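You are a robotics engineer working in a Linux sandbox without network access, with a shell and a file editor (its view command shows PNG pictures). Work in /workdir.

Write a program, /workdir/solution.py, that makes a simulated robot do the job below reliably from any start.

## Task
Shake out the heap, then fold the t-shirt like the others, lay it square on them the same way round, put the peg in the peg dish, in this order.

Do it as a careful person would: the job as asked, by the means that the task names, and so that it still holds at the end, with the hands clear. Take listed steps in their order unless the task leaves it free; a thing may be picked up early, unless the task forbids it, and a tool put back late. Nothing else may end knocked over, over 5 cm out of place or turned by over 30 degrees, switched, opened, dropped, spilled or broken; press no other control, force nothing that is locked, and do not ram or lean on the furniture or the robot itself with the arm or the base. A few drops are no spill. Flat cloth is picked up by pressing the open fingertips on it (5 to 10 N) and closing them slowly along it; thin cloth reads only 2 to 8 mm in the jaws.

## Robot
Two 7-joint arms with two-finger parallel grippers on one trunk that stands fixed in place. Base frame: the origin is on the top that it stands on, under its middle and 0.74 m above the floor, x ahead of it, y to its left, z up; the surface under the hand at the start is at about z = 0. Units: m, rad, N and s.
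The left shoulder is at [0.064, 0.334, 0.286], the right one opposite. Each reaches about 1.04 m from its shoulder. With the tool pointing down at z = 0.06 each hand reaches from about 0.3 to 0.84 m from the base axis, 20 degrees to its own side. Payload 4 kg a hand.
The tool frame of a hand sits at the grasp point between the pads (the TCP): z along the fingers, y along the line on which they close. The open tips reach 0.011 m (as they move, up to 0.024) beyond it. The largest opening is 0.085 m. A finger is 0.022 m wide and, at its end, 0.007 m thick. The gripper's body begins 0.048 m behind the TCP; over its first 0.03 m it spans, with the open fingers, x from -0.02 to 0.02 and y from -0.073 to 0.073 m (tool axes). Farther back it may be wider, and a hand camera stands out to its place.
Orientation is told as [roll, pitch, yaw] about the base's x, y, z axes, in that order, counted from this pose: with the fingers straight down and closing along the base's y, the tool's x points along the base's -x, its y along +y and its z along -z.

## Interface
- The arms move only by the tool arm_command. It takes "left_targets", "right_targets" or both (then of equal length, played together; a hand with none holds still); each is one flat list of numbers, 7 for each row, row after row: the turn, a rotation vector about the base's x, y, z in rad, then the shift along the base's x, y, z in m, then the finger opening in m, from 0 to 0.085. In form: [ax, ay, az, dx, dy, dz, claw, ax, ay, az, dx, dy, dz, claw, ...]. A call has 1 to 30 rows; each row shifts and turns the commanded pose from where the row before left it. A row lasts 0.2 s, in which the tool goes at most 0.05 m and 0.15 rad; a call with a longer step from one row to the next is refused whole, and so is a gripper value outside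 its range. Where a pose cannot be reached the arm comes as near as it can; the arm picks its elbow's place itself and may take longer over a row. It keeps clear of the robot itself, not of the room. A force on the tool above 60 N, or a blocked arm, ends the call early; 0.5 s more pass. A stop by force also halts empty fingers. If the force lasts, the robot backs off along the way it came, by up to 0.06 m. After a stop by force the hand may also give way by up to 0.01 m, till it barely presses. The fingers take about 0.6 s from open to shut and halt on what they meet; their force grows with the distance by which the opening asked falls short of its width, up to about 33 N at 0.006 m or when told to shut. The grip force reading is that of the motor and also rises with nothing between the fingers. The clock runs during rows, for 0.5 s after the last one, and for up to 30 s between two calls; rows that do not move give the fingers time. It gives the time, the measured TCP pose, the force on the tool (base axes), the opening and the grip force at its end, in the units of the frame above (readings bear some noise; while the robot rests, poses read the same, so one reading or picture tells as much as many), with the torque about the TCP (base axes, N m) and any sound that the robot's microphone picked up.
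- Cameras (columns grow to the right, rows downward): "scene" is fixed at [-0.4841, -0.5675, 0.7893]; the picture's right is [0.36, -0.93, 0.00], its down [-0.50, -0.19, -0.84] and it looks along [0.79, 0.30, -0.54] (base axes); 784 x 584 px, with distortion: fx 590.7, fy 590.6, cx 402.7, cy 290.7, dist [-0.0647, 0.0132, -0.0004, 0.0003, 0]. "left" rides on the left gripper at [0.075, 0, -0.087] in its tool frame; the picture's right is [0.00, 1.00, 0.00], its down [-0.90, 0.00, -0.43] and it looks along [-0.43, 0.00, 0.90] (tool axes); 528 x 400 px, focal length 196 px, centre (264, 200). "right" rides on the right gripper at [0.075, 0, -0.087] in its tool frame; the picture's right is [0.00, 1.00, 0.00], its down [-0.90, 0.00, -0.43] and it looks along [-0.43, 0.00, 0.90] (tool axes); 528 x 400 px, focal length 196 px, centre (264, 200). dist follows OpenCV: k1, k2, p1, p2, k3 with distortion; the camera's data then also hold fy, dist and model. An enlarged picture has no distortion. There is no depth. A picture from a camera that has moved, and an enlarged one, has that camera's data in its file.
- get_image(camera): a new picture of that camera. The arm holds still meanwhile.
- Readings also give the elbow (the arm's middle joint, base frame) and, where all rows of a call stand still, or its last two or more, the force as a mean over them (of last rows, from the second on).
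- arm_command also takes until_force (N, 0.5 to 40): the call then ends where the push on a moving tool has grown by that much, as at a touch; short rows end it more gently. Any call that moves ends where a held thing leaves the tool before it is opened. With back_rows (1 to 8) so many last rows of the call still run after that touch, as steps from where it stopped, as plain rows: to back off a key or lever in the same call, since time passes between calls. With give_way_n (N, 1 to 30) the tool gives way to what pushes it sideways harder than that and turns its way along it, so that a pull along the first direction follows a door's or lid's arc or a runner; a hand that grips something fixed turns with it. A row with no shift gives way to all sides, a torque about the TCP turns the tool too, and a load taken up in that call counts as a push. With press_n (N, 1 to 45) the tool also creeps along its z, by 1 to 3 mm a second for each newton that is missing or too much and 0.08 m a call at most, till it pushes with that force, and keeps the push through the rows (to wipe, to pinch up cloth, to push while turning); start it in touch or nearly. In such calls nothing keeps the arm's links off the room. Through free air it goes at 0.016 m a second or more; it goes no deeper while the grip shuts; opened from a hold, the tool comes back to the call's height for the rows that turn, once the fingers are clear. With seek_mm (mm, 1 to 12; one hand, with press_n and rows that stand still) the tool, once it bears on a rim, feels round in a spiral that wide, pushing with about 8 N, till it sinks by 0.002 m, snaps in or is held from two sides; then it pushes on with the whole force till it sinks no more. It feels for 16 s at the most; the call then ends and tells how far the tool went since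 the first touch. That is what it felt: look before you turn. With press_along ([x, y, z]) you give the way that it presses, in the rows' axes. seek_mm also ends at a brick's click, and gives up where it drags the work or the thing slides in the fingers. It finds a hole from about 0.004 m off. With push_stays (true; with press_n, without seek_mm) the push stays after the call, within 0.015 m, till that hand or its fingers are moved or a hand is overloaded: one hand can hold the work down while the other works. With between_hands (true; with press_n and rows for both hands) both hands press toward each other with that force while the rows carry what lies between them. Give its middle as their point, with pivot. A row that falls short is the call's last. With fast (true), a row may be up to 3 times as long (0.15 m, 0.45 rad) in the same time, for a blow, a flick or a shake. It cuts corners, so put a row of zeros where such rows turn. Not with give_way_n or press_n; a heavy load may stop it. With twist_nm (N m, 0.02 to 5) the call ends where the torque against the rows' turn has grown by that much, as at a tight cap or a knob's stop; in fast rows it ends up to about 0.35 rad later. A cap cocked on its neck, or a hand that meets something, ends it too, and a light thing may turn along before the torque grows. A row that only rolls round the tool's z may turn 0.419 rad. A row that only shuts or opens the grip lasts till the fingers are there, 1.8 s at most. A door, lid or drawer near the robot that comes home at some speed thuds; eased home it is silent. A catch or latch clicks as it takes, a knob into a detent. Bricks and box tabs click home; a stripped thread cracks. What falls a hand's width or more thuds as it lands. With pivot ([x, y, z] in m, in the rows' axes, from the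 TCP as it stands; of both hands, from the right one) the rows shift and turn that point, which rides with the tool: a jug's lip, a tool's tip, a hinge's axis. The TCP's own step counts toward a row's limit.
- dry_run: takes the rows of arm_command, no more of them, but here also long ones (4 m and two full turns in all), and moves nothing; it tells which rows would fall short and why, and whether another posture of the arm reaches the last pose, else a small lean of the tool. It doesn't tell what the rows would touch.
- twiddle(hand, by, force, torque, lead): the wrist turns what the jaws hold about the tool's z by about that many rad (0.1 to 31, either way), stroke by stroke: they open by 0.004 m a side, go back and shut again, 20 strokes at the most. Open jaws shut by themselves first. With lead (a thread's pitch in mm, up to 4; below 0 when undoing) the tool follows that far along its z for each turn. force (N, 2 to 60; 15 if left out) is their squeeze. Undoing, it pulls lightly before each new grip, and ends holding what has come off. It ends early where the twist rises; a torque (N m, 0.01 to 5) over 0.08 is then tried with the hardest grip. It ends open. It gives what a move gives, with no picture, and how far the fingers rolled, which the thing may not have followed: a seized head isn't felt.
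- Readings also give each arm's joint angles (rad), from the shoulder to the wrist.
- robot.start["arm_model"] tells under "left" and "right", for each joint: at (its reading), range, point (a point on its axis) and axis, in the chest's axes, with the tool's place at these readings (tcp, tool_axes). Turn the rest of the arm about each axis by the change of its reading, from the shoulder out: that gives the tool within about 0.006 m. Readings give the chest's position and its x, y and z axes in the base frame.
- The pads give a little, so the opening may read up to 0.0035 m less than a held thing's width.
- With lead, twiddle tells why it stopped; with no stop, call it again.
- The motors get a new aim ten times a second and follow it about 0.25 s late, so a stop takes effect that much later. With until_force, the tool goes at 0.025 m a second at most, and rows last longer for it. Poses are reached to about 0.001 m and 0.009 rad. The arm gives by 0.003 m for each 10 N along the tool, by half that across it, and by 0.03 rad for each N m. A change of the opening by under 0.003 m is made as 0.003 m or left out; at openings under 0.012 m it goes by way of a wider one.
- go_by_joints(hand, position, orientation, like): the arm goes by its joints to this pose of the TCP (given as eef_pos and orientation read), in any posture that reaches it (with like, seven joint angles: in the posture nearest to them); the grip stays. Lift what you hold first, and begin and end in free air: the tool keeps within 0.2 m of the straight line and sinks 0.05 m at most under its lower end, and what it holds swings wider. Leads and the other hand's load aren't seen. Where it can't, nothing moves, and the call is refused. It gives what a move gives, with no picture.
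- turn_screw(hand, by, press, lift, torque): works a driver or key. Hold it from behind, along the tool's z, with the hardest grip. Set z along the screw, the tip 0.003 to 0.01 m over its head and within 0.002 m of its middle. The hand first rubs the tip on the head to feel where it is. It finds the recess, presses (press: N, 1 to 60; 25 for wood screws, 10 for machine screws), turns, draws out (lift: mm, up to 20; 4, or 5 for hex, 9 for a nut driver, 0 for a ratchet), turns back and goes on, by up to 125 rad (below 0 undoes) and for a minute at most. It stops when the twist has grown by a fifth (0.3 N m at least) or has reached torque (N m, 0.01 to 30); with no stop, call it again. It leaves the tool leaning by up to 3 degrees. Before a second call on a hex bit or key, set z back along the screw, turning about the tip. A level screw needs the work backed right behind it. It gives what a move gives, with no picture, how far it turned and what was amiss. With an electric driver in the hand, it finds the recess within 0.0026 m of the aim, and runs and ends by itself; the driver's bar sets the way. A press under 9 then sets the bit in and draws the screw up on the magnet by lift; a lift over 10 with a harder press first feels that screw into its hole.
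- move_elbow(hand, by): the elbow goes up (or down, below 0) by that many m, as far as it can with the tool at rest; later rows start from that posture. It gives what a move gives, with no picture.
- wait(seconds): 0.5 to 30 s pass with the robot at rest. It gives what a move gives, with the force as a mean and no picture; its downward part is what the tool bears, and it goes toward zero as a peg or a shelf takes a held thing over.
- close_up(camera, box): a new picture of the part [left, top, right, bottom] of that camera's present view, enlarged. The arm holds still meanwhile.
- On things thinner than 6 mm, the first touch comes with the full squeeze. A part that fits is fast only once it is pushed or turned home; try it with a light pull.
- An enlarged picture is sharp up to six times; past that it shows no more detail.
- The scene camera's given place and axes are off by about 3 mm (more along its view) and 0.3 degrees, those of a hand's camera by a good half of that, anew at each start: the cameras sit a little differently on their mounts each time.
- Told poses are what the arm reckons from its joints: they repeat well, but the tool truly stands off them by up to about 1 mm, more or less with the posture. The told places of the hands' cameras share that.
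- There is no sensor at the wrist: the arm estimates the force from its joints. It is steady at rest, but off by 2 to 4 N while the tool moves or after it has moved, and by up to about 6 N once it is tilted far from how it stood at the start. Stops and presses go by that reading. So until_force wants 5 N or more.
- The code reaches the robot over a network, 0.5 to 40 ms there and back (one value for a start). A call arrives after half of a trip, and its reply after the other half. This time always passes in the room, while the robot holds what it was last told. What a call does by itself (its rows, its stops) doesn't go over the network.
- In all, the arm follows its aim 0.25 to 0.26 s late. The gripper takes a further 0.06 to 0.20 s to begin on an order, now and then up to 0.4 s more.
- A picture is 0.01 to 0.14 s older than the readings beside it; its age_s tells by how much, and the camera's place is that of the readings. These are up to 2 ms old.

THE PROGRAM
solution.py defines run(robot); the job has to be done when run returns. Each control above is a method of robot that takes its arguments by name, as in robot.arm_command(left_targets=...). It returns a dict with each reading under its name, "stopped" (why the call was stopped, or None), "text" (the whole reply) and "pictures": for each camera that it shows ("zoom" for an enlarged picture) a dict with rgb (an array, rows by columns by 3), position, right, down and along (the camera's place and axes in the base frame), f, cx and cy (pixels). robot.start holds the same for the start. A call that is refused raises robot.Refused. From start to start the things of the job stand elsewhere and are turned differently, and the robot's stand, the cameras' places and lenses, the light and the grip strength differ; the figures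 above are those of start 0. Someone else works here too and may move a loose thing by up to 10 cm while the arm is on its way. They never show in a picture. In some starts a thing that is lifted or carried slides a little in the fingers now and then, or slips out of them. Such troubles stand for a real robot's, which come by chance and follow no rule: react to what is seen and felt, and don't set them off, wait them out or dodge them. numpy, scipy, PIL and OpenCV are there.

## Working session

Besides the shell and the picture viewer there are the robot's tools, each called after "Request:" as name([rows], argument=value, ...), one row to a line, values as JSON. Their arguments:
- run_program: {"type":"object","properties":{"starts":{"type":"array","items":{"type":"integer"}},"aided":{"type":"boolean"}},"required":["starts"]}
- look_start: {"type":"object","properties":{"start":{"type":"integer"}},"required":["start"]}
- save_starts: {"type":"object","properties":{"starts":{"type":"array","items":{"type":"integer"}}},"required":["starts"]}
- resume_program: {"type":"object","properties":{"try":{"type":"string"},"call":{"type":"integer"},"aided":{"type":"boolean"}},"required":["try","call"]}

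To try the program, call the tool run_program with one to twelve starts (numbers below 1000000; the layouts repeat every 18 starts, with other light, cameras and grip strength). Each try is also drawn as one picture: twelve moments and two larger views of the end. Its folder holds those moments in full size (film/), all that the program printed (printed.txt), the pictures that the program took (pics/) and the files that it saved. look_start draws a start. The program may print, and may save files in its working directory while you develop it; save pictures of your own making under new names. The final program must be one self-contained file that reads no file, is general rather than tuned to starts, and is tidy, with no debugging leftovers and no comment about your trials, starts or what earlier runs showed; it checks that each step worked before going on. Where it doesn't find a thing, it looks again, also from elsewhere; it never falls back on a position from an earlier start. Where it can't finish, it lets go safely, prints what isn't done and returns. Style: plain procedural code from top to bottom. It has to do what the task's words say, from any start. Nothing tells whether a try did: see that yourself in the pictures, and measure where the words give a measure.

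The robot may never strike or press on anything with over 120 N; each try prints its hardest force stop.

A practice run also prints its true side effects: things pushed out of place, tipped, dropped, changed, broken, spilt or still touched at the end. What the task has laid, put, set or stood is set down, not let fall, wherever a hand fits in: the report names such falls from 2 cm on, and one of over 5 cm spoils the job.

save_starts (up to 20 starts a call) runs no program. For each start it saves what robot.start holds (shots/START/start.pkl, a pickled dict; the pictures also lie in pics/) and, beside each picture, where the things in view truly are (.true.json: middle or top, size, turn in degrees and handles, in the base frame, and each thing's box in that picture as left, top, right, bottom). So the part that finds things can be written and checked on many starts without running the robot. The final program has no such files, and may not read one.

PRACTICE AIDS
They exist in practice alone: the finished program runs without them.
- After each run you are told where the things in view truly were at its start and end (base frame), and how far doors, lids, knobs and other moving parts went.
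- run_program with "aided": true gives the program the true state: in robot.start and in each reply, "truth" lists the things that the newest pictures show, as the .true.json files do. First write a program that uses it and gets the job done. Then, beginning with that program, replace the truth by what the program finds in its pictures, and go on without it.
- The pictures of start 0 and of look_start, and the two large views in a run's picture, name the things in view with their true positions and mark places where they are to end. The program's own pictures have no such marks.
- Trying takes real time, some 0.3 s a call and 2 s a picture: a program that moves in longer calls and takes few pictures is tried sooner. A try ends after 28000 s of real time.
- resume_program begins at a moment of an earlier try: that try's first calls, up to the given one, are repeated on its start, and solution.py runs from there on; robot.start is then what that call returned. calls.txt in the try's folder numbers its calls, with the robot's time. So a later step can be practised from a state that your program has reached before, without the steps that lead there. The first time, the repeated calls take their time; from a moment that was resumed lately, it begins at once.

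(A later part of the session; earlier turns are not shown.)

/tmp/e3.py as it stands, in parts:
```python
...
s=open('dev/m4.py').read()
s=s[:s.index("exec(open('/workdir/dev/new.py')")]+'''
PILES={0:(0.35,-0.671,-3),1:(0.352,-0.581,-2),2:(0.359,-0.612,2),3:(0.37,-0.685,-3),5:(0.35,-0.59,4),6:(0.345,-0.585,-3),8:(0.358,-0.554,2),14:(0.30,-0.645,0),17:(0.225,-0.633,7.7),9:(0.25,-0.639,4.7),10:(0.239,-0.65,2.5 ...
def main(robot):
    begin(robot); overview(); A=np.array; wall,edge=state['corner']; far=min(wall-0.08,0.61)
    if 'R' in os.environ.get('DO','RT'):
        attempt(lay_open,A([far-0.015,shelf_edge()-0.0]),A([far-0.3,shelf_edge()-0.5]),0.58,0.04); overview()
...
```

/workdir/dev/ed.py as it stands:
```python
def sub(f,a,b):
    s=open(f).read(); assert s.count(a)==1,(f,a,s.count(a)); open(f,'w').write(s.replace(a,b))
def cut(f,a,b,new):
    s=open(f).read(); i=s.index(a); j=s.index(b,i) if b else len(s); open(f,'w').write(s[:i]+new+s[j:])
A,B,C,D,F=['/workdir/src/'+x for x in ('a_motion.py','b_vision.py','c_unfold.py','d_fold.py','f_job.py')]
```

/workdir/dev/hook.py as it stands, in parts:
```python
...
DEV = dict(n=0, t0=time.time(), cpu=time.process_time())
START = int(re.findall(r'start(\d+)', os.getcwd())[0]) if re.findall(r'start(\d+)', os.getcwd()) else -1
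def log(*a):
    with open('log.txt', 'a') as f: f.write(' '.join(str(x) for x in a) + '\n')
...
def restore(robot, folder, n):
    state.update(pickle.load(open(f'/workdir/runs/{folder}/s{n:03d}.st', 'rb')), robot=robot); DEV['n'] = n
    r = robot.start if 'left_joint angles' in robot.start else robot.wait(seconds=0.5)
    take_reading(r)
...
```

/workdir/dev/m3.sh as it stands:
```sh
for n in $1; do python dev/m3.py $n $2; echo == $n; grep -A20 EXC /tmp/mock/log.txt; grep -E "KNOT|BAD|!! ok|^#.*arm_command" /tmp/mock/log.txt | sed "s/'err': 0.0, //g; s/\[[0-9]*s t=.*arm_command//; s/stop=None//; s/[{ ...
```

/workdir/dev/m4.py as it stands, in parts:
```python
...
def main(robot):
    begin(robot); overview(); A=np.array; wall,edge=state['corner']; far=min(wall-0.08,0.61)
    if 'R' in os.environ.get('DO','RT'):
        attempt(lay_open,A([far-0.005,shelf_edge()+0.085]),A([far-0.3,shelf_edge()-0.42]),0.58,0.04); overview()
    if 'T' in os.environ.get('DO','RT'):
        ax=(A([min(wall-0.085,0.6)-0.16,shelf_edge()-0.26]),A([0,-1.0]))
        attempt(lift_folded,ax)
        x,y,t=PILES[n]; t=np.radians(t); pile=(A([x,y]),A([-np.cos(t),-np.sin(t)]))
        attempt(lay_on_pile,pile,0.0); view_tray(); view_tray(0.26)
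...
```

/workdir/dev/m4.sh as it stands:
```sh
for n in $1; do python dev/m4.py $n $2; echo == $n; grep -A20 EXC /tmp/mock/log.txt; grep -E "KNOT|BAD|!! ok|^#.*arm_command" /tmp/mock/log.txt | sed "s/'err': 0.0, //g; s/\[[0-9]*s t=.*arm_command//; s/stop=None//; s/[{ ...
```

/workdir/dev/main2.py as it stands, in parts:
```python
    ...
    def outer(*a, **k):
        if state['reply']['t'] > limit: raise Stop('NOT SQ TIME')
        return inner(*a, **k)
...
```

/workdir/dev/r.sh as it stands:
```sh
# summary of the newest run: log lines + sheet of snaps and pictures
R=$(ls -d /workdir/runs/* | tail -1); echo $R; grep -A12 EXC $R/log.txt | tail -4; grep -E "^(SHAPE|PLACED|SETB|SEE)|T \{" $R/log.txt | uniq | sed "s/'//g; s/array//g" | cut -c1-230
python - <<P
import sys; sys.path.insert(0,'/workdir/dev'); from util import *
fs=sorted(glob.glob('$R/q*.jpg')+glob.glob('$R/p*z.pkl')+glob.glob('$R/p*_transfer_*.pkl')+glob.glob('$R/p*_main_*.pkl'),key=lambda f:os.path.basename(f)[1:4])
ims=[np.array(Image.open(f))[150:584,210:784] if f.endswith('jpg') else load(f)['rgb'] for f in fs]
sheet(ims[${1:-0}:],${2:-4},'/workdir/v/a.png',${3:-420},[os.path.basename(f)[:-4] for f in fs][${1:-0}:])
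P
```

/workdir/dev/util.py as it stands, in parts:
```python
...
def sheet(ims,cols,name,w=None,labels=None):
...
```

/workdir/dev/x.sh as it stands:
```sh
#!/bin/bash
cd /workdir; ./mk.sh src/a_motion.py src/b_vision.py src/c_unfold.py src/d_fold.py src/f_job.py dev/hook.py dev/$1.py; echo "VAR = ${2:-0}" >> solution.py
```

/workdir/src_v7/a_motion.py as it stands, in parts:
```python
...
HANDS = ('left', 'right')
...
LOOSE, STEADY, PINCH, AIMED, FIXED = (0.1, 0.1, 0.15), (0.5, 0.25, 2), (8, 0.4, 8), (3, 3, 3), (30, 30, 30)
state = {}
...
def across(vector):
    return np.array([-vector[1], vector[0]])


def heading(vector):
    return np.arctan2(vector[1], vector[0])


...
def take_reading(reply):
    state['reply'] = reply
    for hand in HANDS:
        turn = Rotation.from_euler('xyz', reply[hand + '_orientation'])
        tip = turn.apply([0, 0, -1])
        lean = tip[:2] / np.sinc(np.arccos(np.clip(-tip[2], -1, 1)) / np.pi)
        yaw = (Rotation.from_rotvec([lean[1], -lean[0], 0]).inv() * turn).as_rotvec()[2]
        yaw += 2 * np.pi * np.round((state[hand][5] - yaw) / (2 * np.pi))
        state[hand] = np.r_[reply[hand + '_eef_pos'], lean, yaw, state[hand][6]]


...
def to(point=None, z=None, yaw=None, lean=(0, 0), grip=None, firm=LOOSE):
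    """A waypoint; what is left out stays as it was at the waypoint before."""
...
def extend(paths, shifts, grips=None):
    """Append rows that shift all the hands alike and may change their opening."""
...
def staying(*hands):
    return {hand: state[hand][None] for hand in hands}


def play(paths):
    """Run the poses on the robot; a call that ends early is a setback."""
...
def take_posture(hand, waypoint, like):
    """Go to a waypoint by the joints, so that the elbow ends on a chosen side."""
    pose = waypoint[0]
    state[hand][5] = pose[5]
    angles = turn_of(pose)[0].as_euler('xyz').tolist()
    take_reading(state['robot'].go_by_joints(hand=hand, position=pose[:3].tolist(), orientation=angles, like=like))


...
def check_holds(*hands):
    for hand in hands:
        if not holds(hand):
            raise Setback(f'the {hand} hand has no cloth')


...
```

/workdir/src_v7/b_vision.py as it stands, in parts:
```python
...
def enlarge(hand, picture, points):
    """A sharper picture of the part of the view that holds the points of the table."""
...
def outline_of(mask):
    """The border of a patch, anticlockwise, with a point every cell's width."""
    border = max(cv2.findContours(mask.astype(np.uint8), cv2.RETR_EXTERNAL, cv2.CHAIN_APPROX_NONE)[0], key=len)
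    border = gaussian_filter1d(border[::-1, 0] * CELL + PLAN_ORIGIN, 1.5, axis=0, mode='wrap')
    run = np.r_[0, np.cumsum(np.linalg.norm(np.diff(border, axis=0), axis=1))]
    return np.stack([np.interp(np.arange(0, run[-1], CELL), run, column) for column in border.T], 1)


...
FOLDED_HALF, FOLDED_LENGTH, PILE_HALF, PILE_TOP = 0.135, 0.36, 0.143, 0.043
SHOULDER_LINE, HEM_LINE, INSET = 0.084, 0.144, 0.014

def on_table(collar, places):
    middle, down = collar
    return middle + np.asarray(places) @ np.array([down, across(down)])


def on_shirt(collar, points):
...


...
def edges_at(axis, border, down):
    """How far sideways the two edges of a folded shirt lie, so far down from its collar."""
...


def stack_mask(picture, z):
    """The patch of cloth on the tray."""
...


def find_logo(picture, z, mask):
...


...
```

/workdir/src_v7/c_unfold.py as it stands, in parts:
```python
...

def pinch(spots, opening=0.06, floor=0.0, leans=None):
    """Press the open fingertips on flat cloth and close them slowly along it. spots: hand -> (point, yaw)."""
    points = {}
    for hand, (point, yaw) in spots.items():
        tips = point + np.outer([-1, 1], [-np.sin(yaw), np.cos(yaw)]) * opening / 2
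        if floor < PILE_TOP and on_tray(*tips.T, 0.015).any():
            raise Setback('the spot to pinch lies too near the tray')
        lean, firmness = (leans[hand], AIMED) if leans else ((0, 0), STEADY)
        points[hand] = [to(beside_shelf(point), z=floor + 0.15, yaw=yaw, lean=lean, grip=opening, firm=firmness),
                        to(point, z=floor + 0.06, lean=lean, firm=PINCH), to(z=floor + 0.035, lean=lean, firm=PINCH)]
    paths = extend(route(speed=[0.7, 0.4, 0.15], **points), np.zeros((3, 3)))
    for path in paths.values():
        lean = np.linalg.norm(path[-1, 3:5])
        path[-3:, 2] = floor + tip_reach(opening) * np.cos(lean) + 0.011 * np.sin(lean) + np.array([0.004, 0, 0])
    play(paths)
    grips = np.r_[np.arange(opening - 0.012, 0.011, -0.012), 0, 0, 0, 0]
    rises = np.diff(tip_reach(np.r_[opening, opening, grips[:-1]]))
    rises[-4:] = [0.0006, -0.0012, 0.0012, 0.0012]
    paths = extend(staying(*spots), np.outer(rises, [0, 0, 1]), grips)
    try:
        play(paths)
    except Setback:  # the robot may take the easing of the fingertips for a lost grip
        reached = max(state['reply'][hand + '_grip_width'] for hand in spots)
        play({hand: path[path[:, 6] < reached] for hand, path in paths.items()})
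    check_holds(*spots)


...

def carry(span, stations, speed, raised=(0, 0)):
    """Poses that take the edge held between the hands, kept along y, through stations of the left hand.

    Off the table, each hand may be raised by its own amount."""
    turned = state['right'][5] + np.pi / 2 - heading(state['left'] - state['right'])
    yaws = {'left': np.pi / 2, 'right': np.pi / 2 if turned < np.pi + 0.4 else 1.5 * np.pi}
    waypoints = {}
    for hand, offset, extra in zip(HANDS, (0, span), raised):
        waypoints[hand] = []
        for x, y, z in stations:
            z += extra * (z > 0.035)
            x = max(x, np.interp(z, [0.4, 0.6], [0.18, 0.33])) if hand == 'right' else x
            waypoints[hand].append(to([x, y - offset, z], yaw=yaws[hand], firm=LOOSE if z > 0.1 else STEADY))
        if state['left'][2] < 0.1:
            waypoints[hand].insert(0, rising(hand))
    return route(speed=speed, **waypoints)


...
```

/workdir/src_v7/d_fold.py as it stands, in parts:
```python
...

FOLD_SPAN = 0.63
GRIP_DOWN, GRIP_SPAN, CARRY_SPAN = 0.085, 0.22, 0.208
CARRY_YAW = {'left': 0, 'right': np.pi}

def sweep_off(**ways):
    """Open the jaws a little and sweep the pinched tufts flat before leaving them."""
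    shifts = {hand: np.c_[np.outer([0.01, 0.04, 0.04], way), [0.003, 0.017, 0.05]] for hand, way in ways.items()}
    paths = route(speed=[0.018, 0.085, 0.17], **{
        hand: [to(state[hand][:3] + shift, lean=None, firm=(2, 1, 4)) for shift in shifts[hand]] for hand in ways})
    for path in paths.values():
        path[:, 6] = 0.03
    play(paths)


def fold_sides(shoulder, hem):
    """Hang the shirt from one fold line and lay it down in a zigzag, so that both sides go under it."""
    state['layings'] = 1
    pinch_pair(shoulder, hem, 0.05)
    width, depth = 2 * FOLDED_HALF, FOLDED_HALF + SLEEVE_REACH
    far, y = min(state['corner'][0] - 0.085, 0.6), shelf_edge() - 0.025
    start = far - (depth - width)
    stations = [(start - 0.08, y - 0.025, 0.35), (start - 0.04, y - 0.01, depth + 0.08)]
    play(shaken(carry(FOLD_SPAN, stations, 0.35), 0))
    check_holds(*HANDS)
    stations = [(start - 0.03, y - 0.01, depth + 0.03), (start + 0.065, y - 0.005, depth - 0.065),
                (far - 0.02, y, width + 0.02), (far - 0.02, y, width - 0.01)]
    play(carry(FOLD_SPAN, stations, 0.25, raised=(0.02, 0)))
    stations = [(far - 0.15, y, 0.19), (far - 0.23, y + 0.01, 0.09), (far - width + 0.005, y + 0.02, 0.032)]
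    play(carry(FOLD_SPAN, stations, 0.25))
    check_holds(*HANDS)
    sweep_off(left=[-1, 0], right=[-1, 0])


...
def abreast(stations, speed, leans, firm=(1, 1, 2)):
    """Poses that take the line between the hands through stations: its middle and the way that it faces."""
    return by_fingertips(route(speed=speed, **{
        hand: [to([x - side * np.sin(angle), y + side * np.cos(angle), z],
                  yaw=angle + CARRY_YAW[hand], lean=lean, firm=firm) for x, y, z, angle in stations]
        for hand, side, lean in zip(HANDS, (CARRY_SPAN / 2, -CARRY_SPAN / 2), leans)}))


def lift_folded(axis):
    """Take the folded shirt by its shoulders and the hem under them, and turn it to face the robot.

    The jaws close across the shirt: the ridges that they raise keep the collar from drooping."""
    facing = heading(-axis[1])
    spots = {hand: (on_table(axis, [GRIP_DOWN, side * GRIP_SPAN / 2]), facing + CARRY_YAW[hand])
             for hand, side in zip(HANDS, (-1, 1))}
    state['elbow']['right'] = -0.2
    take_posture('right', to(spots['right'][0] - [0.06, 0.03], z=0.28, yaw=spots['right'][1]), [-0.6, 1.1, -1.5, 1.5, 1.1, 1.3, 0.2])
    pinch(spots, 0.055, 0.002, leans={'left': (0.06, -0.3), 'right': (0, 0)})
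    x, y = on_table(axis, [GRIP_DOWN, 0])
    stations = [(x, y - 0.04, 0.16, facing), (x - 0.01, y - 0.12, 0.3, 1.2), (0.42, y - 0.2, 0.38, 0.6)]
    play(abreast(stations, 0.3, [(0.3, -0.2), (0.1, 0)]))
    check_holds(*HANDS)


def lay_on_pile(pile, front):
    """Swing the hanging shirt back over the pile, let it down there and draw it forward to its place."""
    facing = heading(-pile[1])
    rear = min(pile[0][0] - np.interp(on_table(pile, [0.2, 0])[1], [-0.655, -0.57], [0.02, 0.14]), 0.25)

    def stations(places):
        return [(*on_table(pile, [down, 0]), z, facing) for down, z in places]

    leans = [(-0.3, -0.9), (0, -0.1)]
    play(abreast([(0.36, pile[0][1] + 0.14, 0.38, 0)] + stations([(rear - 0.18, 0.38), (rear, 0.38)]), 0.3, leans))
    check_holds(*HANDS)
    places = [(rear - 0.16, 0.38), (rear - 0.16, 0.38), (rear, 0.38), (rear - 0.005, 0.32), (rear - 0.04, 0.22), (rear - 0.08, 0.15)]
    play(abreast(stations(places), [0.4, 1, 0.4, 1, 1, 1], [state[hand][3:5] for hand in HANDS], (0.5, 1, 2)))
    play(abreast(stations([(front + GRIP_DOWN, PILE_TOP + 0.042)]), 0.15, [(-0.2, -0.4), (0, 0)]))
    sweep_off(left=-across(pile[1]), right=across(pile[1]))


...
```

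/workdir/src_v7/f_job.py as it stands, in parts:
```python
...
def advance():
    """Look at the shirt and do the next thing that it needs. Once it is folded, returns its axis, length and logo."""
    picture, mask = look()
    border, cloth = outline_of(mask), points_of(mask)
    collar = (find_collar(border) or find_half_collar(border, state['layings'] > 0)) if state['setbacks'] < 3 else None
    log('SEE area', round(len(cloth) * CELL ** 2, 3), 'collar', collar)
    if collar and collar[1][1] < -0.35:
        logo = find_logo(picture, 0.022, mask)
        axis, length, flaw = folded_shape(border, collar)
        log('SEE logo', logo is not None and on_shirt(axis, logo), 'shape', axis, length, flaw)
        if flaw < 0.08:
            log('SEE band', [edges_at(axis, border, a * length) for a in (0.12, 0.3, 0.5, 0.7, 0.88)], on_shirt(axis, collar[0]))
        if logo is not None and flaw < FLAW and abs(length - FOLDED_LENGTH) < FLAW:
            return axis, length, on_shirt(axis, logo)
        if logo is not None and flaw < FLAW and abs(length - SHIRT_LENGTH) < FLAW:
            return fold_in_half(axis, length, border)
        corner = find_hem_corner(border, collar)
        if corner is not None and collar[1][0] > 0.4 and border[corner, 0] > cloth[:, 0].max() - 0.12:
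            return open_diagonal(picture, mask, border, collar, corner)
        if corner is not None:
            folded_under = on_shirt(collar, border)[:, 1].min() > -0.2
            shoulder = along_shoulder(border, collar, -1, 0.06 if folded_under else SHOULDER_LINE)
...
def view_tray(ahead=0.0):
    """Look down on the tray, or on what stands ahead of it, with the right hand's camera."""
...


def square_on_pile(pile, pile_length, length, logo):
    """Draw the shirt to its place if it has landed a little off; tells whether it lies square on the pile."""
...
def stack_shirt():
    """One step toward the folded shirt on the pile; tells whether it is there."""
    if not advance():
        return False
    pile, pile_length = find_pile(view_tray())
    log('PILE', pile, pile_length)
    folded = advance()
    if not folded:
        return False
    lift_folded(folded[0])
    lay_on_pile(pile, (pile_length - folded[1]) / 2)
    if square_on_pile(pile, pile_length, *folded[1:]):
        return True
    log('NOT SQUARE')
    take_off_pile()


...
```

```bash
cd /workdir && python - <<'P'
exec(open('dev/ed.py').read())
sub(C,'''def carry(span, stations, speed, raised=(0, 0)):
    """Poses that take the edge held between the hands, kept along y, through stations of the left hand.

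    Off the table, each hand may be raised by its own amount."""''','''def carry(span, stations, speed, ahead=0.0, lower=0.0):
    """Poses that take the edge held between the hands, kept along y, through stations of the left hand.

    The right hand may keep ahead of the left one and, off the table, lower than it."""''')
sub(C,'''    for hand, offset, extra in zip(HANDS, (0, span), raised):
        waypoints[hand] = []
        for x, y, z in stations:
            z += extra * (z > 0.035)
            x = max(x, np.interp(z, [0.4, 0.6], [0.18, 0.33])) if hand == 'right' else x
            waypoints[hand].append(to([x, y - offset, z], yaw=yaws[hand], firm=LOOSE if z > 0.1 else STEADY))
''','''    for hand in HANDS:
        waypoints[hand] = []
        for x, y, z in stations:
            if hand == 'right':
                x, y, z = max(x + ahead, np.interp(z, [0.4, 0.6], [0.18, 0.33])), y - span, z - lower * (z > 0.035)
            waypoints[hand].append(to([x, y, z], yaw=yaws[hand], firm=LOOSE if z > 0.1 else STEADY))
''')
sub(D,'''    stations = [(start - 0.03, y - 0.01, depth + 0.03), (start + 0.065, y - 0.005, depth - 0.065),
                (far - 0.02, y, width + 0.02), (far - 0.02, y, width - 0.01)]
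    play(carry(FOLD_SPAN, stations, 0.25, raised=(0.02, 0)))
''','''    stations = [(start - 0.03, y - 0.01, depth + 0.05), (start + 0.065, y - 0.005, depth - 0.045),
                (far - 0.02, y, width + 0.04), (far - 0.02, y, width + 0.01)]
    play(carry(FOLD_SPAN, stations, 0.25, lower=0.02 + TAPER))
''')
sub(D,'''    play(carry(FOLD_SPAN, stations, 0.25))
''','''    play(carry(FOLD_SPAN, stations, 0.25, ahead=TAPER, lower=0.012))
''')
sub(D,'''so that both sides go under it."""''','''so that both sides go under it.

    The band is made a little narrower at the hem, so that the hem stays hidden after the last fold."""''')
sub(D,"FOLD_SPAN = 0.63\nGRIP_DOWN, GRIP_SPAN, CARRY_SPAN = 0.085, 0.22, 0.208","FOLD_SPAN, TAPER = 0.63, 0.032\nGRIP_DOWN, SCOOP, CARRY_SPAN = 0.085, 0.06, 0.19")
sub(B,"0.084, 0.144, 0.014","0.084, 0.128, 0.014")
sub(C,'''def pinch(spots, opening=0.06, floor=0.0, leans=None):
    """Press the open fingertips on flat cloth and close them slowly along it. spots: hand -> (point, yaw)."""''',
'''def pinch(spots, opening=0.06, floor=0.0, leans=None, anchors=None):
    """Press the open fingertips on flat cloth and close them slowly along it. spots: hand -> (point, yaw).

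    With anchors, the fingertip on that side of each hand stays where it is and the other one does all the travel."""''')
sub(C,'''    paths = extend(staying(*spots), np.outer(rises, [0, 0, 1]), grips)
''','''    paths = extend(staying(*spots), np.outer(rises, [0, 0, 1]), grips)
    for hand, way in (anchors or {}).items():
        paths[hand][1:, :2] += np.outer((opening - np.maximum(grips, 0.014)) / 2, way)
''')
cut(D,'def lift_folded','def lay_on_pile','''def lift_folded(axis, border):
    """Take the folded shirt by its shoulders and the hem under them, and turn it to face the robot.

    The outer fingertips start beside the shirt and scoop up all its layers; the ridges keep the collar from drooping."""
    facing, inward = heading(-axis[1]), {'left': across(axis[1]), 'right': -across(axis[1])}
    edges = edges_at(axis, border, GRIP_DOWN)
    spots = {hand: (on_table(axis, [GRIP_DOWN, edge]) + (SCOOP / 2 - 0.003) * inward[hand], facing + CARRY_YAW[hand])
             for hand, edge in zip(HANDS, edges)}
    state['elbow']['right'] = -0.2
    take_posture('right', to(spots['right'][0] - [0.06, 0.03], z=0.28, yaw=spots['right'][1]), [-0.6, 1.1, -1.5, 1.5, 1.1, 1.3, 0.2])
    pinch(spots, SCOOP, 0.0, {'left': 0.14 * inward['left'] + 0.3 * axis[1], 'right': 0.14 * inward['right']}, inward)
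    state['span'] = np.linalg.norm(state['left'][:2] - state['right'][:2])
    x, y = on_table(axis, [GRIP_DOWN, edges.mean()])
    stations = [(x, y - 0.04, 0.16, facing), (x - 0.01, y - 0.12, 0.3, 1.2), (0.42, y - 0.2, 0.38, 0.6)]
    play(abreast(stations, 0.3, [(0.3, -0.2), (0, 0.05)]))
    check_holds(*HANDS)


''')
sub(D,"zip(HANDS, (CARRY_SPAN / 2, -CARRY_SPAN / 2), leans)","zip(HANDS, (state['span'] / 2, -state['span'] / 2), leans)")
sub(D,"GRIP_DOWN, SCOOP, CARRY_SPAN = 0.085, 0.06, 0.19","GRIP_DOWN, SCOOP = 0.085, 0.06")
sub(D,'''def sweep_off(**ways):
    """Open the jaws a little and sweep the pinched tufts flat before leaving them."""
    shifts = {hand: np.c_[np.outer([0.01, 0.04, 0.04], way), [0.003, 0.017, 0.05]] for hand, way in ways.items()}
''','''def sweep_off(reach=0.04, rise=0.017, **ways):
    """Open the jaws a little and sweep the pinched tufts flat before leaving them."""
    shifts = {hand: np.c_[np.outer([0.01, reach, reach], way), [0.003, rise, 0.05]] for hand, way in ways.items()}
''')
sub(D,"    sweep_off(left=-across(pile[1]), right=across(pile[1]))","    sweep_off(0.065, 0.006, left=-across(pile[1]), right=across(pile[1]))")
sub(F,"return axis, length, on_shirt(axis, logo)","return axis, border, length, on_shirt(axis, logo)")
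sub(F,"returns its axis, length and logo","returns its axis, border, length and logo")
sub(F,'''    lift_folded(folded[0])
    lay_on_pile(pile, (pile_length - folded[1]) / 2)
    if square_on_pile(pile, pile_length, *folded[1:]):''','''    lift_folded(*folded[:2])
    lay_on_pile(pile, (pile_length - folded[2]) / 2)
    if square_on_pile(pile, pile_length, *folded[2:]):''')
P
sed -i 's/attempt(lift_folded,ax)/attempt(lift_folded,ax,on_table(ax,[[0.085,-0.147],[0.085,0.147]]))/' dev/m4.py
cat > dev/x4.py <<'P'
CASES = {90: ('030_start90', 42, (np.array([0.333, -0.667]), np.array([-1, 0.02])), 0.353)}
def peek(pile):
    p = view_tray(); m = stack_mask(p, PILE_TOP + 0.01); d, s = on_shirt(pile, outline_of(m)).T
    logo = find_logo(p, PILE_TOP + 0.022, m)
    log('PLACED', np.array([d.min(), d.max(), s.min(), s.max()]), logo is not None and on_shirt(pile, logo))
    enlarge('right', p, on_table(pile, [[-0.08, -0.18], [-0.08, 0.18], [0.4, -0.18], [0.4, 0.18]]))
def main(robot):
    global FLAW
    FLAW = 0.05
    folder, n, pile, pile_length = CASES[START]
    restore(robot, folder, n); DEV['snap'] = 'lift_folded>call|lay_on_pile>call'
    for k in range(3):
        folded = advance()
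        if folded: break
    else: return
    lift_folded(*folded[:2]); lay_on_pile(pile, (pile_length - folded[2]) / 2); peek(pile)
P
DO=T bash dev/m4.sh "0 1 8 17 9 12 14" xxx "BAD|==|EXC|Error"; bash dev/m3.sh "0 9" xxx "BAD|==|Error"; bash dev/x.sh x4
```

```text
== 0
== 1
== 8
== 17
== 9
== 12
== 14
== 0
EXC Traceback (most recent call last):
  File "<string>", line 1234, in run
  File "/workdir/dev/m3.py", line 34, in main
    attempt(lift_folded,(ax[0]-[0,0.28],ax[1]))
    ~~~~~~~^^^^^^^^^^^^^^^^^^^^^^^^^^^^^^^^^^^^
  File "/workdir/dev/m3.py", line 14, in attempt
    try: return f(*a)
                ~^^^^
TypeError: lift_folded() missing 1 required positional argument: 'border'

== 9
EXC Traceback (most recent call last):
  File "<string>", line 1234, in run
  File "/workdir/dev/m3.py", line 34, in main
    attempt(lift_folded,(ax[0]-[0,0.28],ax[1]))
    ~~~~~~~^^^^^^^^^^^^^^^^^^^^^^^^^^^^^^^^^^^^
  File "/workdir/dev/m3.py", line 14, in attempt
    try: return f(*a)
                ~^^^^
TypeError: lift_folded() missing 1 required positional argument: 'border'
```

```bash
cd /workdir && sed -i 's/attempt(lift_folded,(ax\[0\]-\[0,0.28\],ax\[1\]))/ax=(ax[0]-[0,0.28],ax[1]); attempt(lift_folded,ax,on_table(ax,[[0.085,-0.147],[0.085,0.147]]))/' dev/m3.py; bash dev/m3.sh "0 9" xxx "BAD|==|Error"; DO=T bash dev/m4.sh "0 9" "lift_folded" "KNOT" | cut -c1-120; bash dev/x.sh x4
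```

```text
== 0
== 9
== 0
KNOT r [ 0.56 -0.17 0.15 -0.13 0. 4.71] [-0.25 1.18 -1.43 1.26 1.05 1.64 0.59]
KNOT r [ 0.56 -0.17 0.06 -0.14 -0.03 4.71] [-0.23 1.3 -1.35 1.31 1.14 1.53 0.55]
KNOT r [ 0.56 -0.17 0.04 -0.14 -0.03 4.71] [-0.23 1.33 -1.33 1.32 1.17 1.5 0.55]
KNOT l [ 0.32 -0.17 0.15 0.14 -0.28 1.57] [ 1.22 0.56 0.2 1.69 -0.21 0.6 0.65]
KNOT l [ 0.32 -0.17 0.06 0.14 -0.2 1.57] [ 1.24 0.74 0.2 1.69 -0.21 0.48 0.64]
KNOT l [ 0.32 -0.17 0.04 0.14 -0.18 1.57] [ 1.24 0.8 0.2 1.68 -0.22 0.46 0.64]
KNOT r [ 0.54 -0.21 0.16 -0.04 0.04 4.71] [-0.44 1.11 -1.5 1.54 1.06 1.51 0.5 ]
KNOT r [ 0.52 -0.33 0.3 0. 0.04 4.34] [-0.74 0.88 -1.64 1.43 0.86 1.68 0.43]
KNOT r [ 0.47 -0.45 0.38 -0. 0.03 3.75] [-1.05 0.73 -1.64 1.3 0.72 1.81 0.21]
KNOT l [ 0.34 -0.21 0.16 0.22 -0.21 1.56] [ 1.33 0.67 0.31 1.47 -0.13 0.75 0.56]
KNOT l [ 0.34 -0.26 0.3 0.28 -0.25 1.19] [1.35 0.6 0.27 1.12 0. 1.09 0.8 ]
KNOT l [ 0.37 -0.29 0.38 0.41 -0.32 0.62] [1.32 0.62 0.19 0.88 0.15 1.19 1.31]
== 9
KNOT r [ 0.52 -0.17 0.15 -0.04 -0.01 4.72] [-0.31 1.11 -1.45 1.52 1.07 1.51 0.42]
KNOT r [ 0.52 -0.17 0.06 -0.1 -0.62 4.71] [ 0.18 1.28 -1.06 1.2 1.22 1.85 0.35]
KNOT r [ 0.52 -0.17 0.04 -0.1 -0.74 4.71] [ 0.26 1.36 -0.99 1.11 1.25 1.9 0.36]
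KNOT l [ 0.28 -0.17 0.15 0.14 -0.27 1.57] [ 1.62 0.59 0.68 1.78 -0.61 0.65 0.93]
KNOT l [ 0.28 -0.17 0.06 0.14 -0.19 1.57] [ 1.56 0.77 0.58 1.79 -0.7 0.54 0.99]
KNOT l [ 0.28 -0.17 0.04 0.14 -0.19 1.57] [ 1.53 0.81 0.53 1.79 -0.74 0.48 1.02]
KNOT r [ 0.5 -0.21 0.16 -0.11 -0.09 4.7 ] [-0.36 1.05 -1.43 1.58 0.99 1.57 0.42]
KNOT r [ 0.48 -0.32 0.3 -0.05 0.02 4.34] [-0.79 0.82 -1.64 1.53 0.77 1.67 0.39]
KNOT r [ 0.47 -0.45 0.38 0.01 0.03 3.75] [-1.08 0.7 -1.63 1.33 0.69 1.77 0.22]
KNOT l [ 0.3 -0.21 0.16 0.24 -0.22 1.56] [ 1.69 0.72 0.79 1.56 -0.55 0.78 0.82]
KNOT l [ 0.3 -0.25 0.3 0.26 -0.25 1.19] [ 1.67 0.64 0.79 1.2 -0.37 1.12 1. ]
KNOT l [ 0.37 -0.29 0.38 0.4 -0.31 0.62] [ 1.52 0.67 0.7 0.89 -0.25 1.22 1.51]
```

Request:
resume_program(try="030_start90", call=42, aided=true)

```text
start 90: the program ran to its end; ended at 180 s after 34 calls; force stops 0; side effects: none; picture: runs/031_start90/film.png
truly, at the start (base frame, m): blue work t-shirt middle [0.169, -0.135, 0.041], its own corners (two of the hem, then the upper outer ends) [[0.074, -0.147, 0.009], [0.177, -0.113, 0.001], [0.082, -0.242, 0.008], [0.095, -0.071, 0.001]], the middle of its top edge [0.275, -0.169, 0.004], 12% lying open; peg middle [0.498, -0.551, 0.009], turned 123.0 degrees; peg dish top [0.485, -0.714, 0.004], turned -112.0 degrees; laundry tote middle [0.517, 0.355, 0.423], turned -95.0 degrees; peg dish middle [0.485, -0.714, 0.015], turned -112.0 degrees; folded work t-shirt middle [0.164, -0.662, 0.033], turned -92.0 degrees
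truly, at the end (base frame, m): blue work t-shirt middle [0.144, -0.676, 0.057], its own corners (two of the hem, then the upper outer ends) [[0.291, -0.564, 0.045], [0.284, -0.726, 0.048], [0.167, -0.631, 0.048], [0.145, -0.681, 0.056]], the middle of its top edge [0.322, -0.701, 0.045], 28% lying open; peg middle [0.498, -0.551, 0.009], turned 123.0 degrees; peg dish top [0.485, -0.714, 0.004], turned -112.0 degrees; folded work t-shirt middle [0.164, -0.662, 0.033], turned -92.0 degrees; folded work t-shirt middle [0.178, -0.662, 0.013], turned -93.0 degrees; shirt tray middle [0.169, -0.661, 0.013], turned -92.0 degrees; laundry tote middle [0.517, 0.355, 0.423], turned -95.0 degrees
```

```bash
cd /workdir; bash dev/r.sh 0 3 600; R=$(ls -d runs/* | tail -1); grep -A2 "lift_folded>pinch" $R/log.txt | grep -E "^ +[lr] " | sed -E 's/ q=.*//; s/ +/ /g'
```

```text
/workdir/runs/031_start90
     T {centre: [0.461, -0.089, 0.006], top_z: 0.032, own_corners: [[0.31, -0.437, 0.002], [0.559, -0.433, 0.008], [0.439, 0.098, 0.011], [0.267, 0.019, 0.001]], lies_open: 0.7, neck: [0.503, 0.21, 0.002]}
SEE area 0.244 collar (([0.498, 0.228]), ([ 0.123, -0.992]))
SEE logo False shape (([0.426, 0.219]), ([ 0.07 , -0.998])) 0.6705787075846728 0.08682734635809353
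SEE corner [ 0.624 -0.301] shoulder [0.358 0.169] hem [ 0.378 -0.426] neck True
     T {centre: [0.461, -0.1, 0.008], top_z: 0.031, own_corners: [[0.379, -0.461, 0.005], [0.493, -0.443, 0.002], [0.406, 0.061, 0.002], [0.514, 0.069, 0.019]], lies_open: 0.51, neck: [0.453, 0.203, 0.002]}
SEE area 0.178 collar (([0.451, 0.218]), ([ 0.116, -0.993]))
SEE logo [0.193 0.071] shape (([0.458, 0.219]), ([ 0., -1.])) 0.6751084572694769 0.030981631734408682
SEE band [([-0.144,  0.135]), ([-0.138,  0.14 ]), ([-0.138,  0.14 ]), ([-0.135,  0.13 ]), ([-0.122,  0.118])] [ 0.001 -0.007]
     T {centre: [0.465, -0.285, 0.014], top_z: 0.04, own_corners: [[0.355, -0.145, 0.009], [0.512, -0.14, 0.017], [0.42, -0.235, 0.01], [0.518, -0.231, 0.02]], lies_open: 0.28, neck: [0.461, -0.11, 0.002]}
SEE area 0.098 collar (([ 0.456, -0.097]), ([ 0.084, -0.996]))
SEE logo [0.197 0.074] shape (([ 0.46 , -0.097]), ([ 0.005, -1.   ])) 0.357247731506674 0.00539096645204688
SEE band [([-0.143,  0.139]), ([-0.144,  0.141]), ([-0.141,  0.143]), ([-0.143,  0.141]), ([-0.144,  0.146])] [ 0.    -0.004]
     T {centre: [0.144, -0.676, 0.057], top_z: 0.086, own_corners: [[0.291, -0.564, 0.045], [0.284, -0.726, 0.048], [0.167, -0.631, 0.048], [0.145, -0.681, 0.056]], lies_open: 0.28, neck: [0.322, -0.701, 0.045]}
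PLACED [-0.001  0.351 -0.144  0.16 ] [0.187 0.093]
     T {centre: [0.144, -0.676, 0.057], top_z: 0.086, own_corners: [[0.291, -0.564, 0.045], [0.284, -0.726, 0.048], [0.167, -0.631, 0.048], [0.145, -0.681, 0.056]], lies_open: 0.28, neck: [0.322, -0.701, 0.045]}
 l [ 0.343 -0.183 0.025] o=[ 0.14 -0.17] F=[-1.4, -0.1, 6.5] w=0.0608 f=1.7
 r [ 0.576 -0.18 0.025] o=[-0.14 -0.02] F=[-0.7, -3.8, 9.2] w=0.0605 f=2.7
 l [ 0.365 -0.184 0.031] o=[ 0.14 -0.17] F=[-2.8, -0.5, 5.3] w=0.0071 f=37.1
 r [ 0.554 -0.18 0.033] o=[-0.14 -0.01] F=[3.0, -2.0, 10.7] w=0.0084 f=29.9
```

View /workdir/v/a.png

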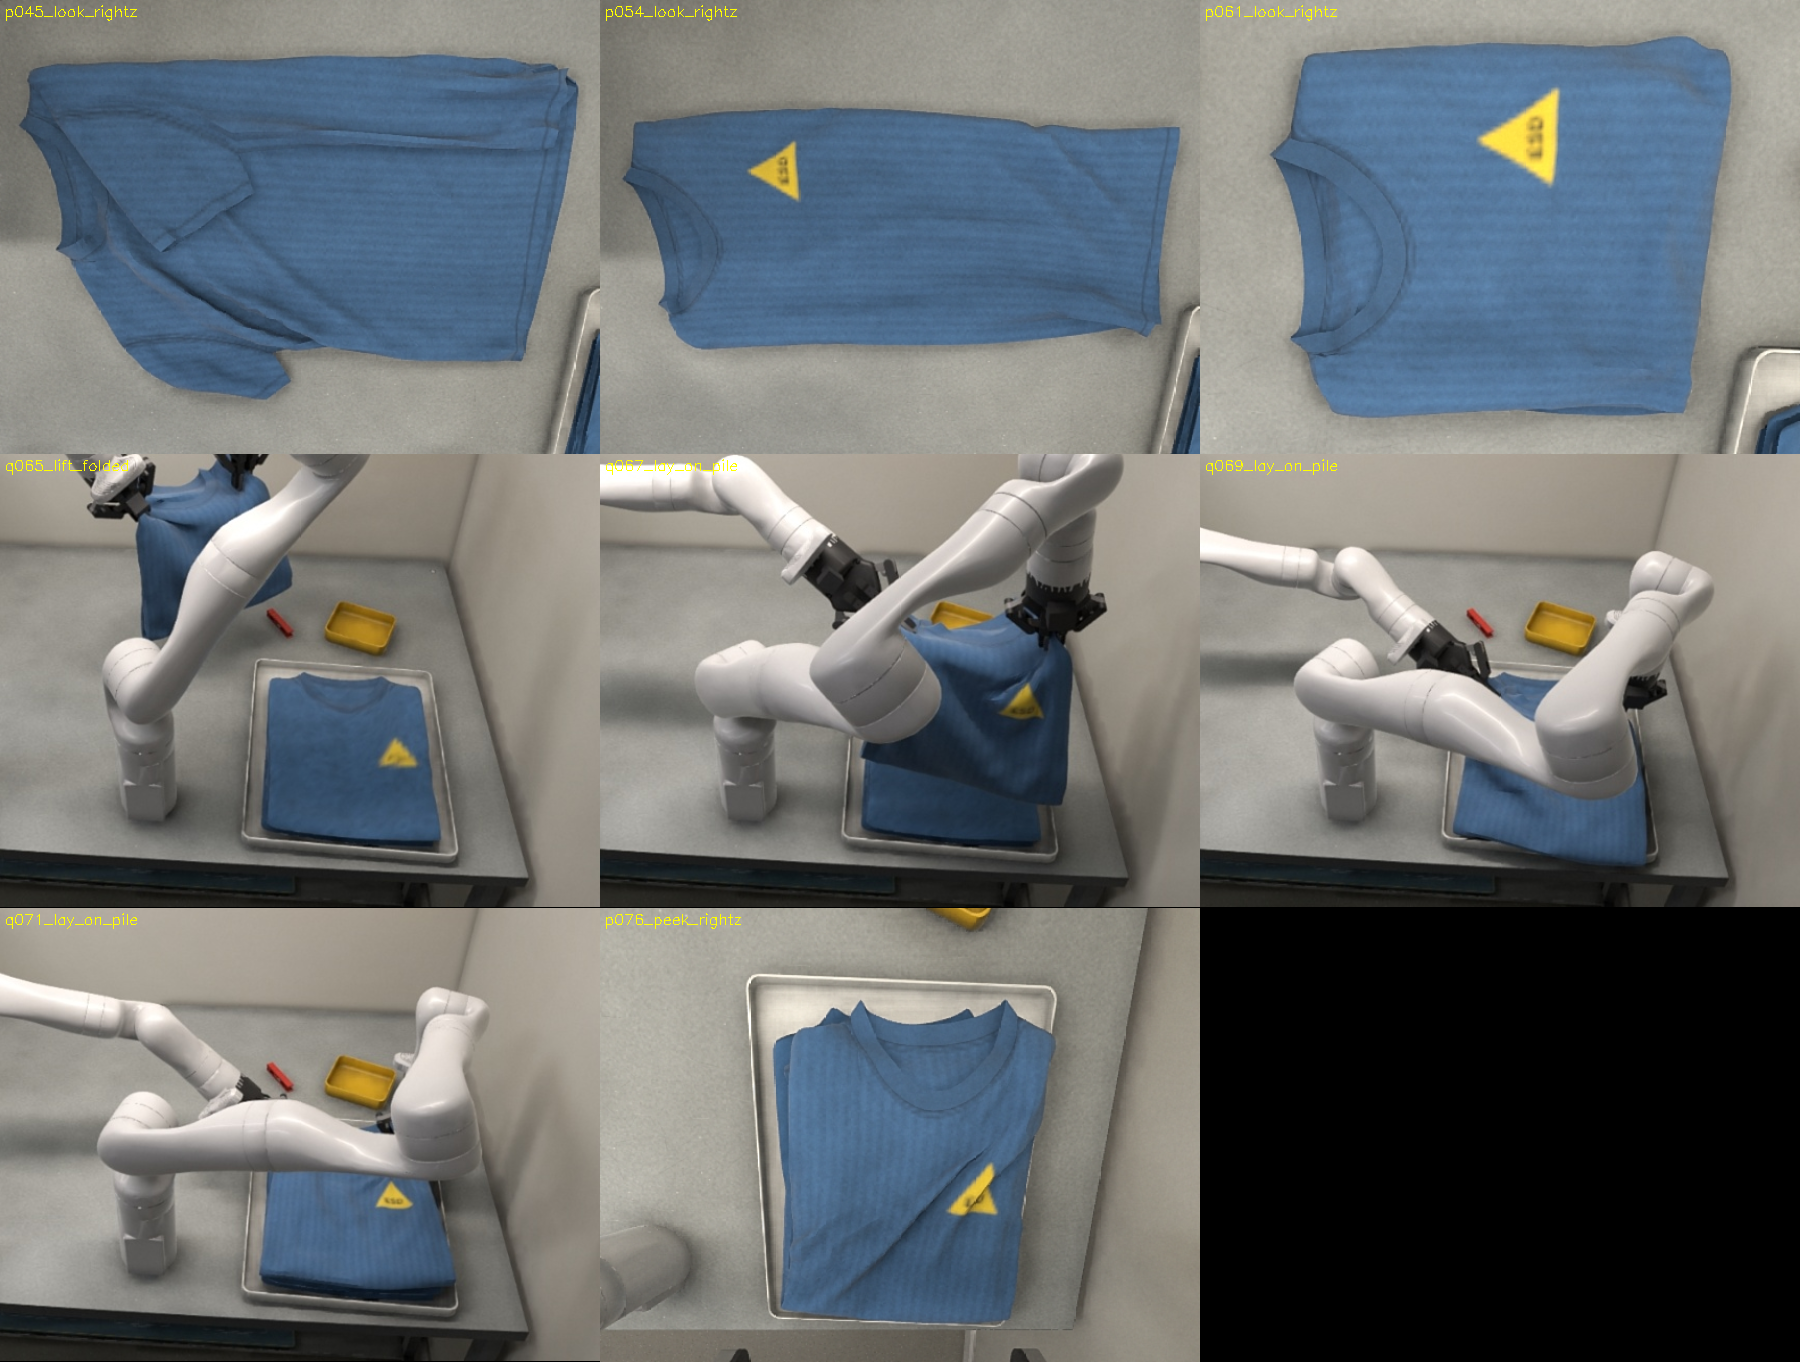

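```bash
cd /workdir && R=runs/031_start90; grep -A2 -E "lay_on_pile|lift_folded rows" $R/log.txt | cut -c1-170 | tail -16; python - <<'P'
import sys; sys.path.insert(0,'/workdir/dev'); from util import *
R='/workdir/runs/031_start90/'
ims=[np.array(Image.open(R+'q065_lift_folded.jpg'))[60:360,240:600],np.array(Image.open(R+'q067_lay_on_pile.jpg'))[260:560,400:760],np.array(Image.open(R+'q071_lay_on_pile.jpg'))[284:584,380:740]]
ims=[cv2.resize(i,None,fx=1.7,fy=1.7,interpolation=cv2.INTER_CUBIC) for i in ims]
sheet(ims,3,'/workdir/v/a.png')
P
```

```text
#65 [1240s t=166.1 cpu=0.06] arm_command lift_folded rows=9 stop=None 
     l [ 0.358 -0.293  0.374] o=[ 0.39 -0.31] F=[0.4, -0.6, -1.8] w=0.0068 f=35.2 q=[ 1.24  0.61 -0.02  0.92  0.31  1.18  1.21] 
     r [ 0.471 -0.461  0.375] o=[-0.02  0.04] F=[-0.7, -0.3, 0.3] w=0.0077 f=27.2 q=[-1.04  0.71 -1.55  1.25  0.7   1.81  0.3 ]
#67 [1285s t=169.7 cpu=0.15] arm_command lay_on_pile rows=10 stop=None 
     l [ 0.098 -0.549  0.365] o=[-0.53 -0.76] F=[2.6, 0.0, -1.9] w=0.0068 f=34.5 q=[ 1.04  1.19 -1.11  0.6   0.08  0.75  1.89] 
     r [ 0.079 -0.753  0.379] o=[ 0.19 -0.18] F=[-0.5, 1.1, -0.1] w=0.0077 f=27.3 q=[-2.51  0.85 -1.96  1.49  0.83  1.65  0.72]
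#69 [1324s t=172.3 cpu=0.24] arm_command lay_on_pile rows=8 stop=None 
     l [ 0.178 -0.551  0.134] o=[-0.53 -0.76] F=[2.3, 0.4, -2.4] w=0.0065 f=34.2 q=[ 0.94  1.56 -1.23  0.56  0.1   0.7   2.35] 
     r [ 0.157 -0.758  0.149] o=[0.2  0.02] F=[-0.7, -0.1, 0.3] w=0.0077 f=27.3 q=[-2.24  1.14 -1.59  1.76  1.03  1.34  0.48]
#71 [1355s t=174.5 cpu=0.07] arm_command lay_on_pile rows=4 stop=None 
     l [ 0.254 -0.553  0.078] o=[-0.17 -0.74] F=[1.4, 0.9, -2.0] w=0.0065 f=33.0 q=[ 1.03  1.41 -0.79  0.6   0.3   0.54  2.05] 
     r [ 0.246 -0.762  0.086] o=[0.07 0.05] F=[0.0, -2.2, 2.0] w=0.0077 f=27.2 q=[-1.9   1.17 -1.39  1.69  1.12  1.3   0.29]
#73 [1385s t=177.7 cpu=0.07] arm_command lay_on_pile>sweep_off rows=9 stop=None 
     l [ 0.256 -0.488  0.127] o=[-0.16 -0.7 ] F=[1.0, 0.7, -1.5] w=0.0304 f=0.0 q=[ 0.92  1.19 -0.74  0.96  0.31  0.46  1.94] 
     r [ 0.242 -0.827  0.135] o=[0.08 0.05] F=[1.0, -1.3, 0.4] w=0.0295 f=0.0 q=[-1.86  1.16 -1.43  1.41  1.07  1.46  0.49]
```

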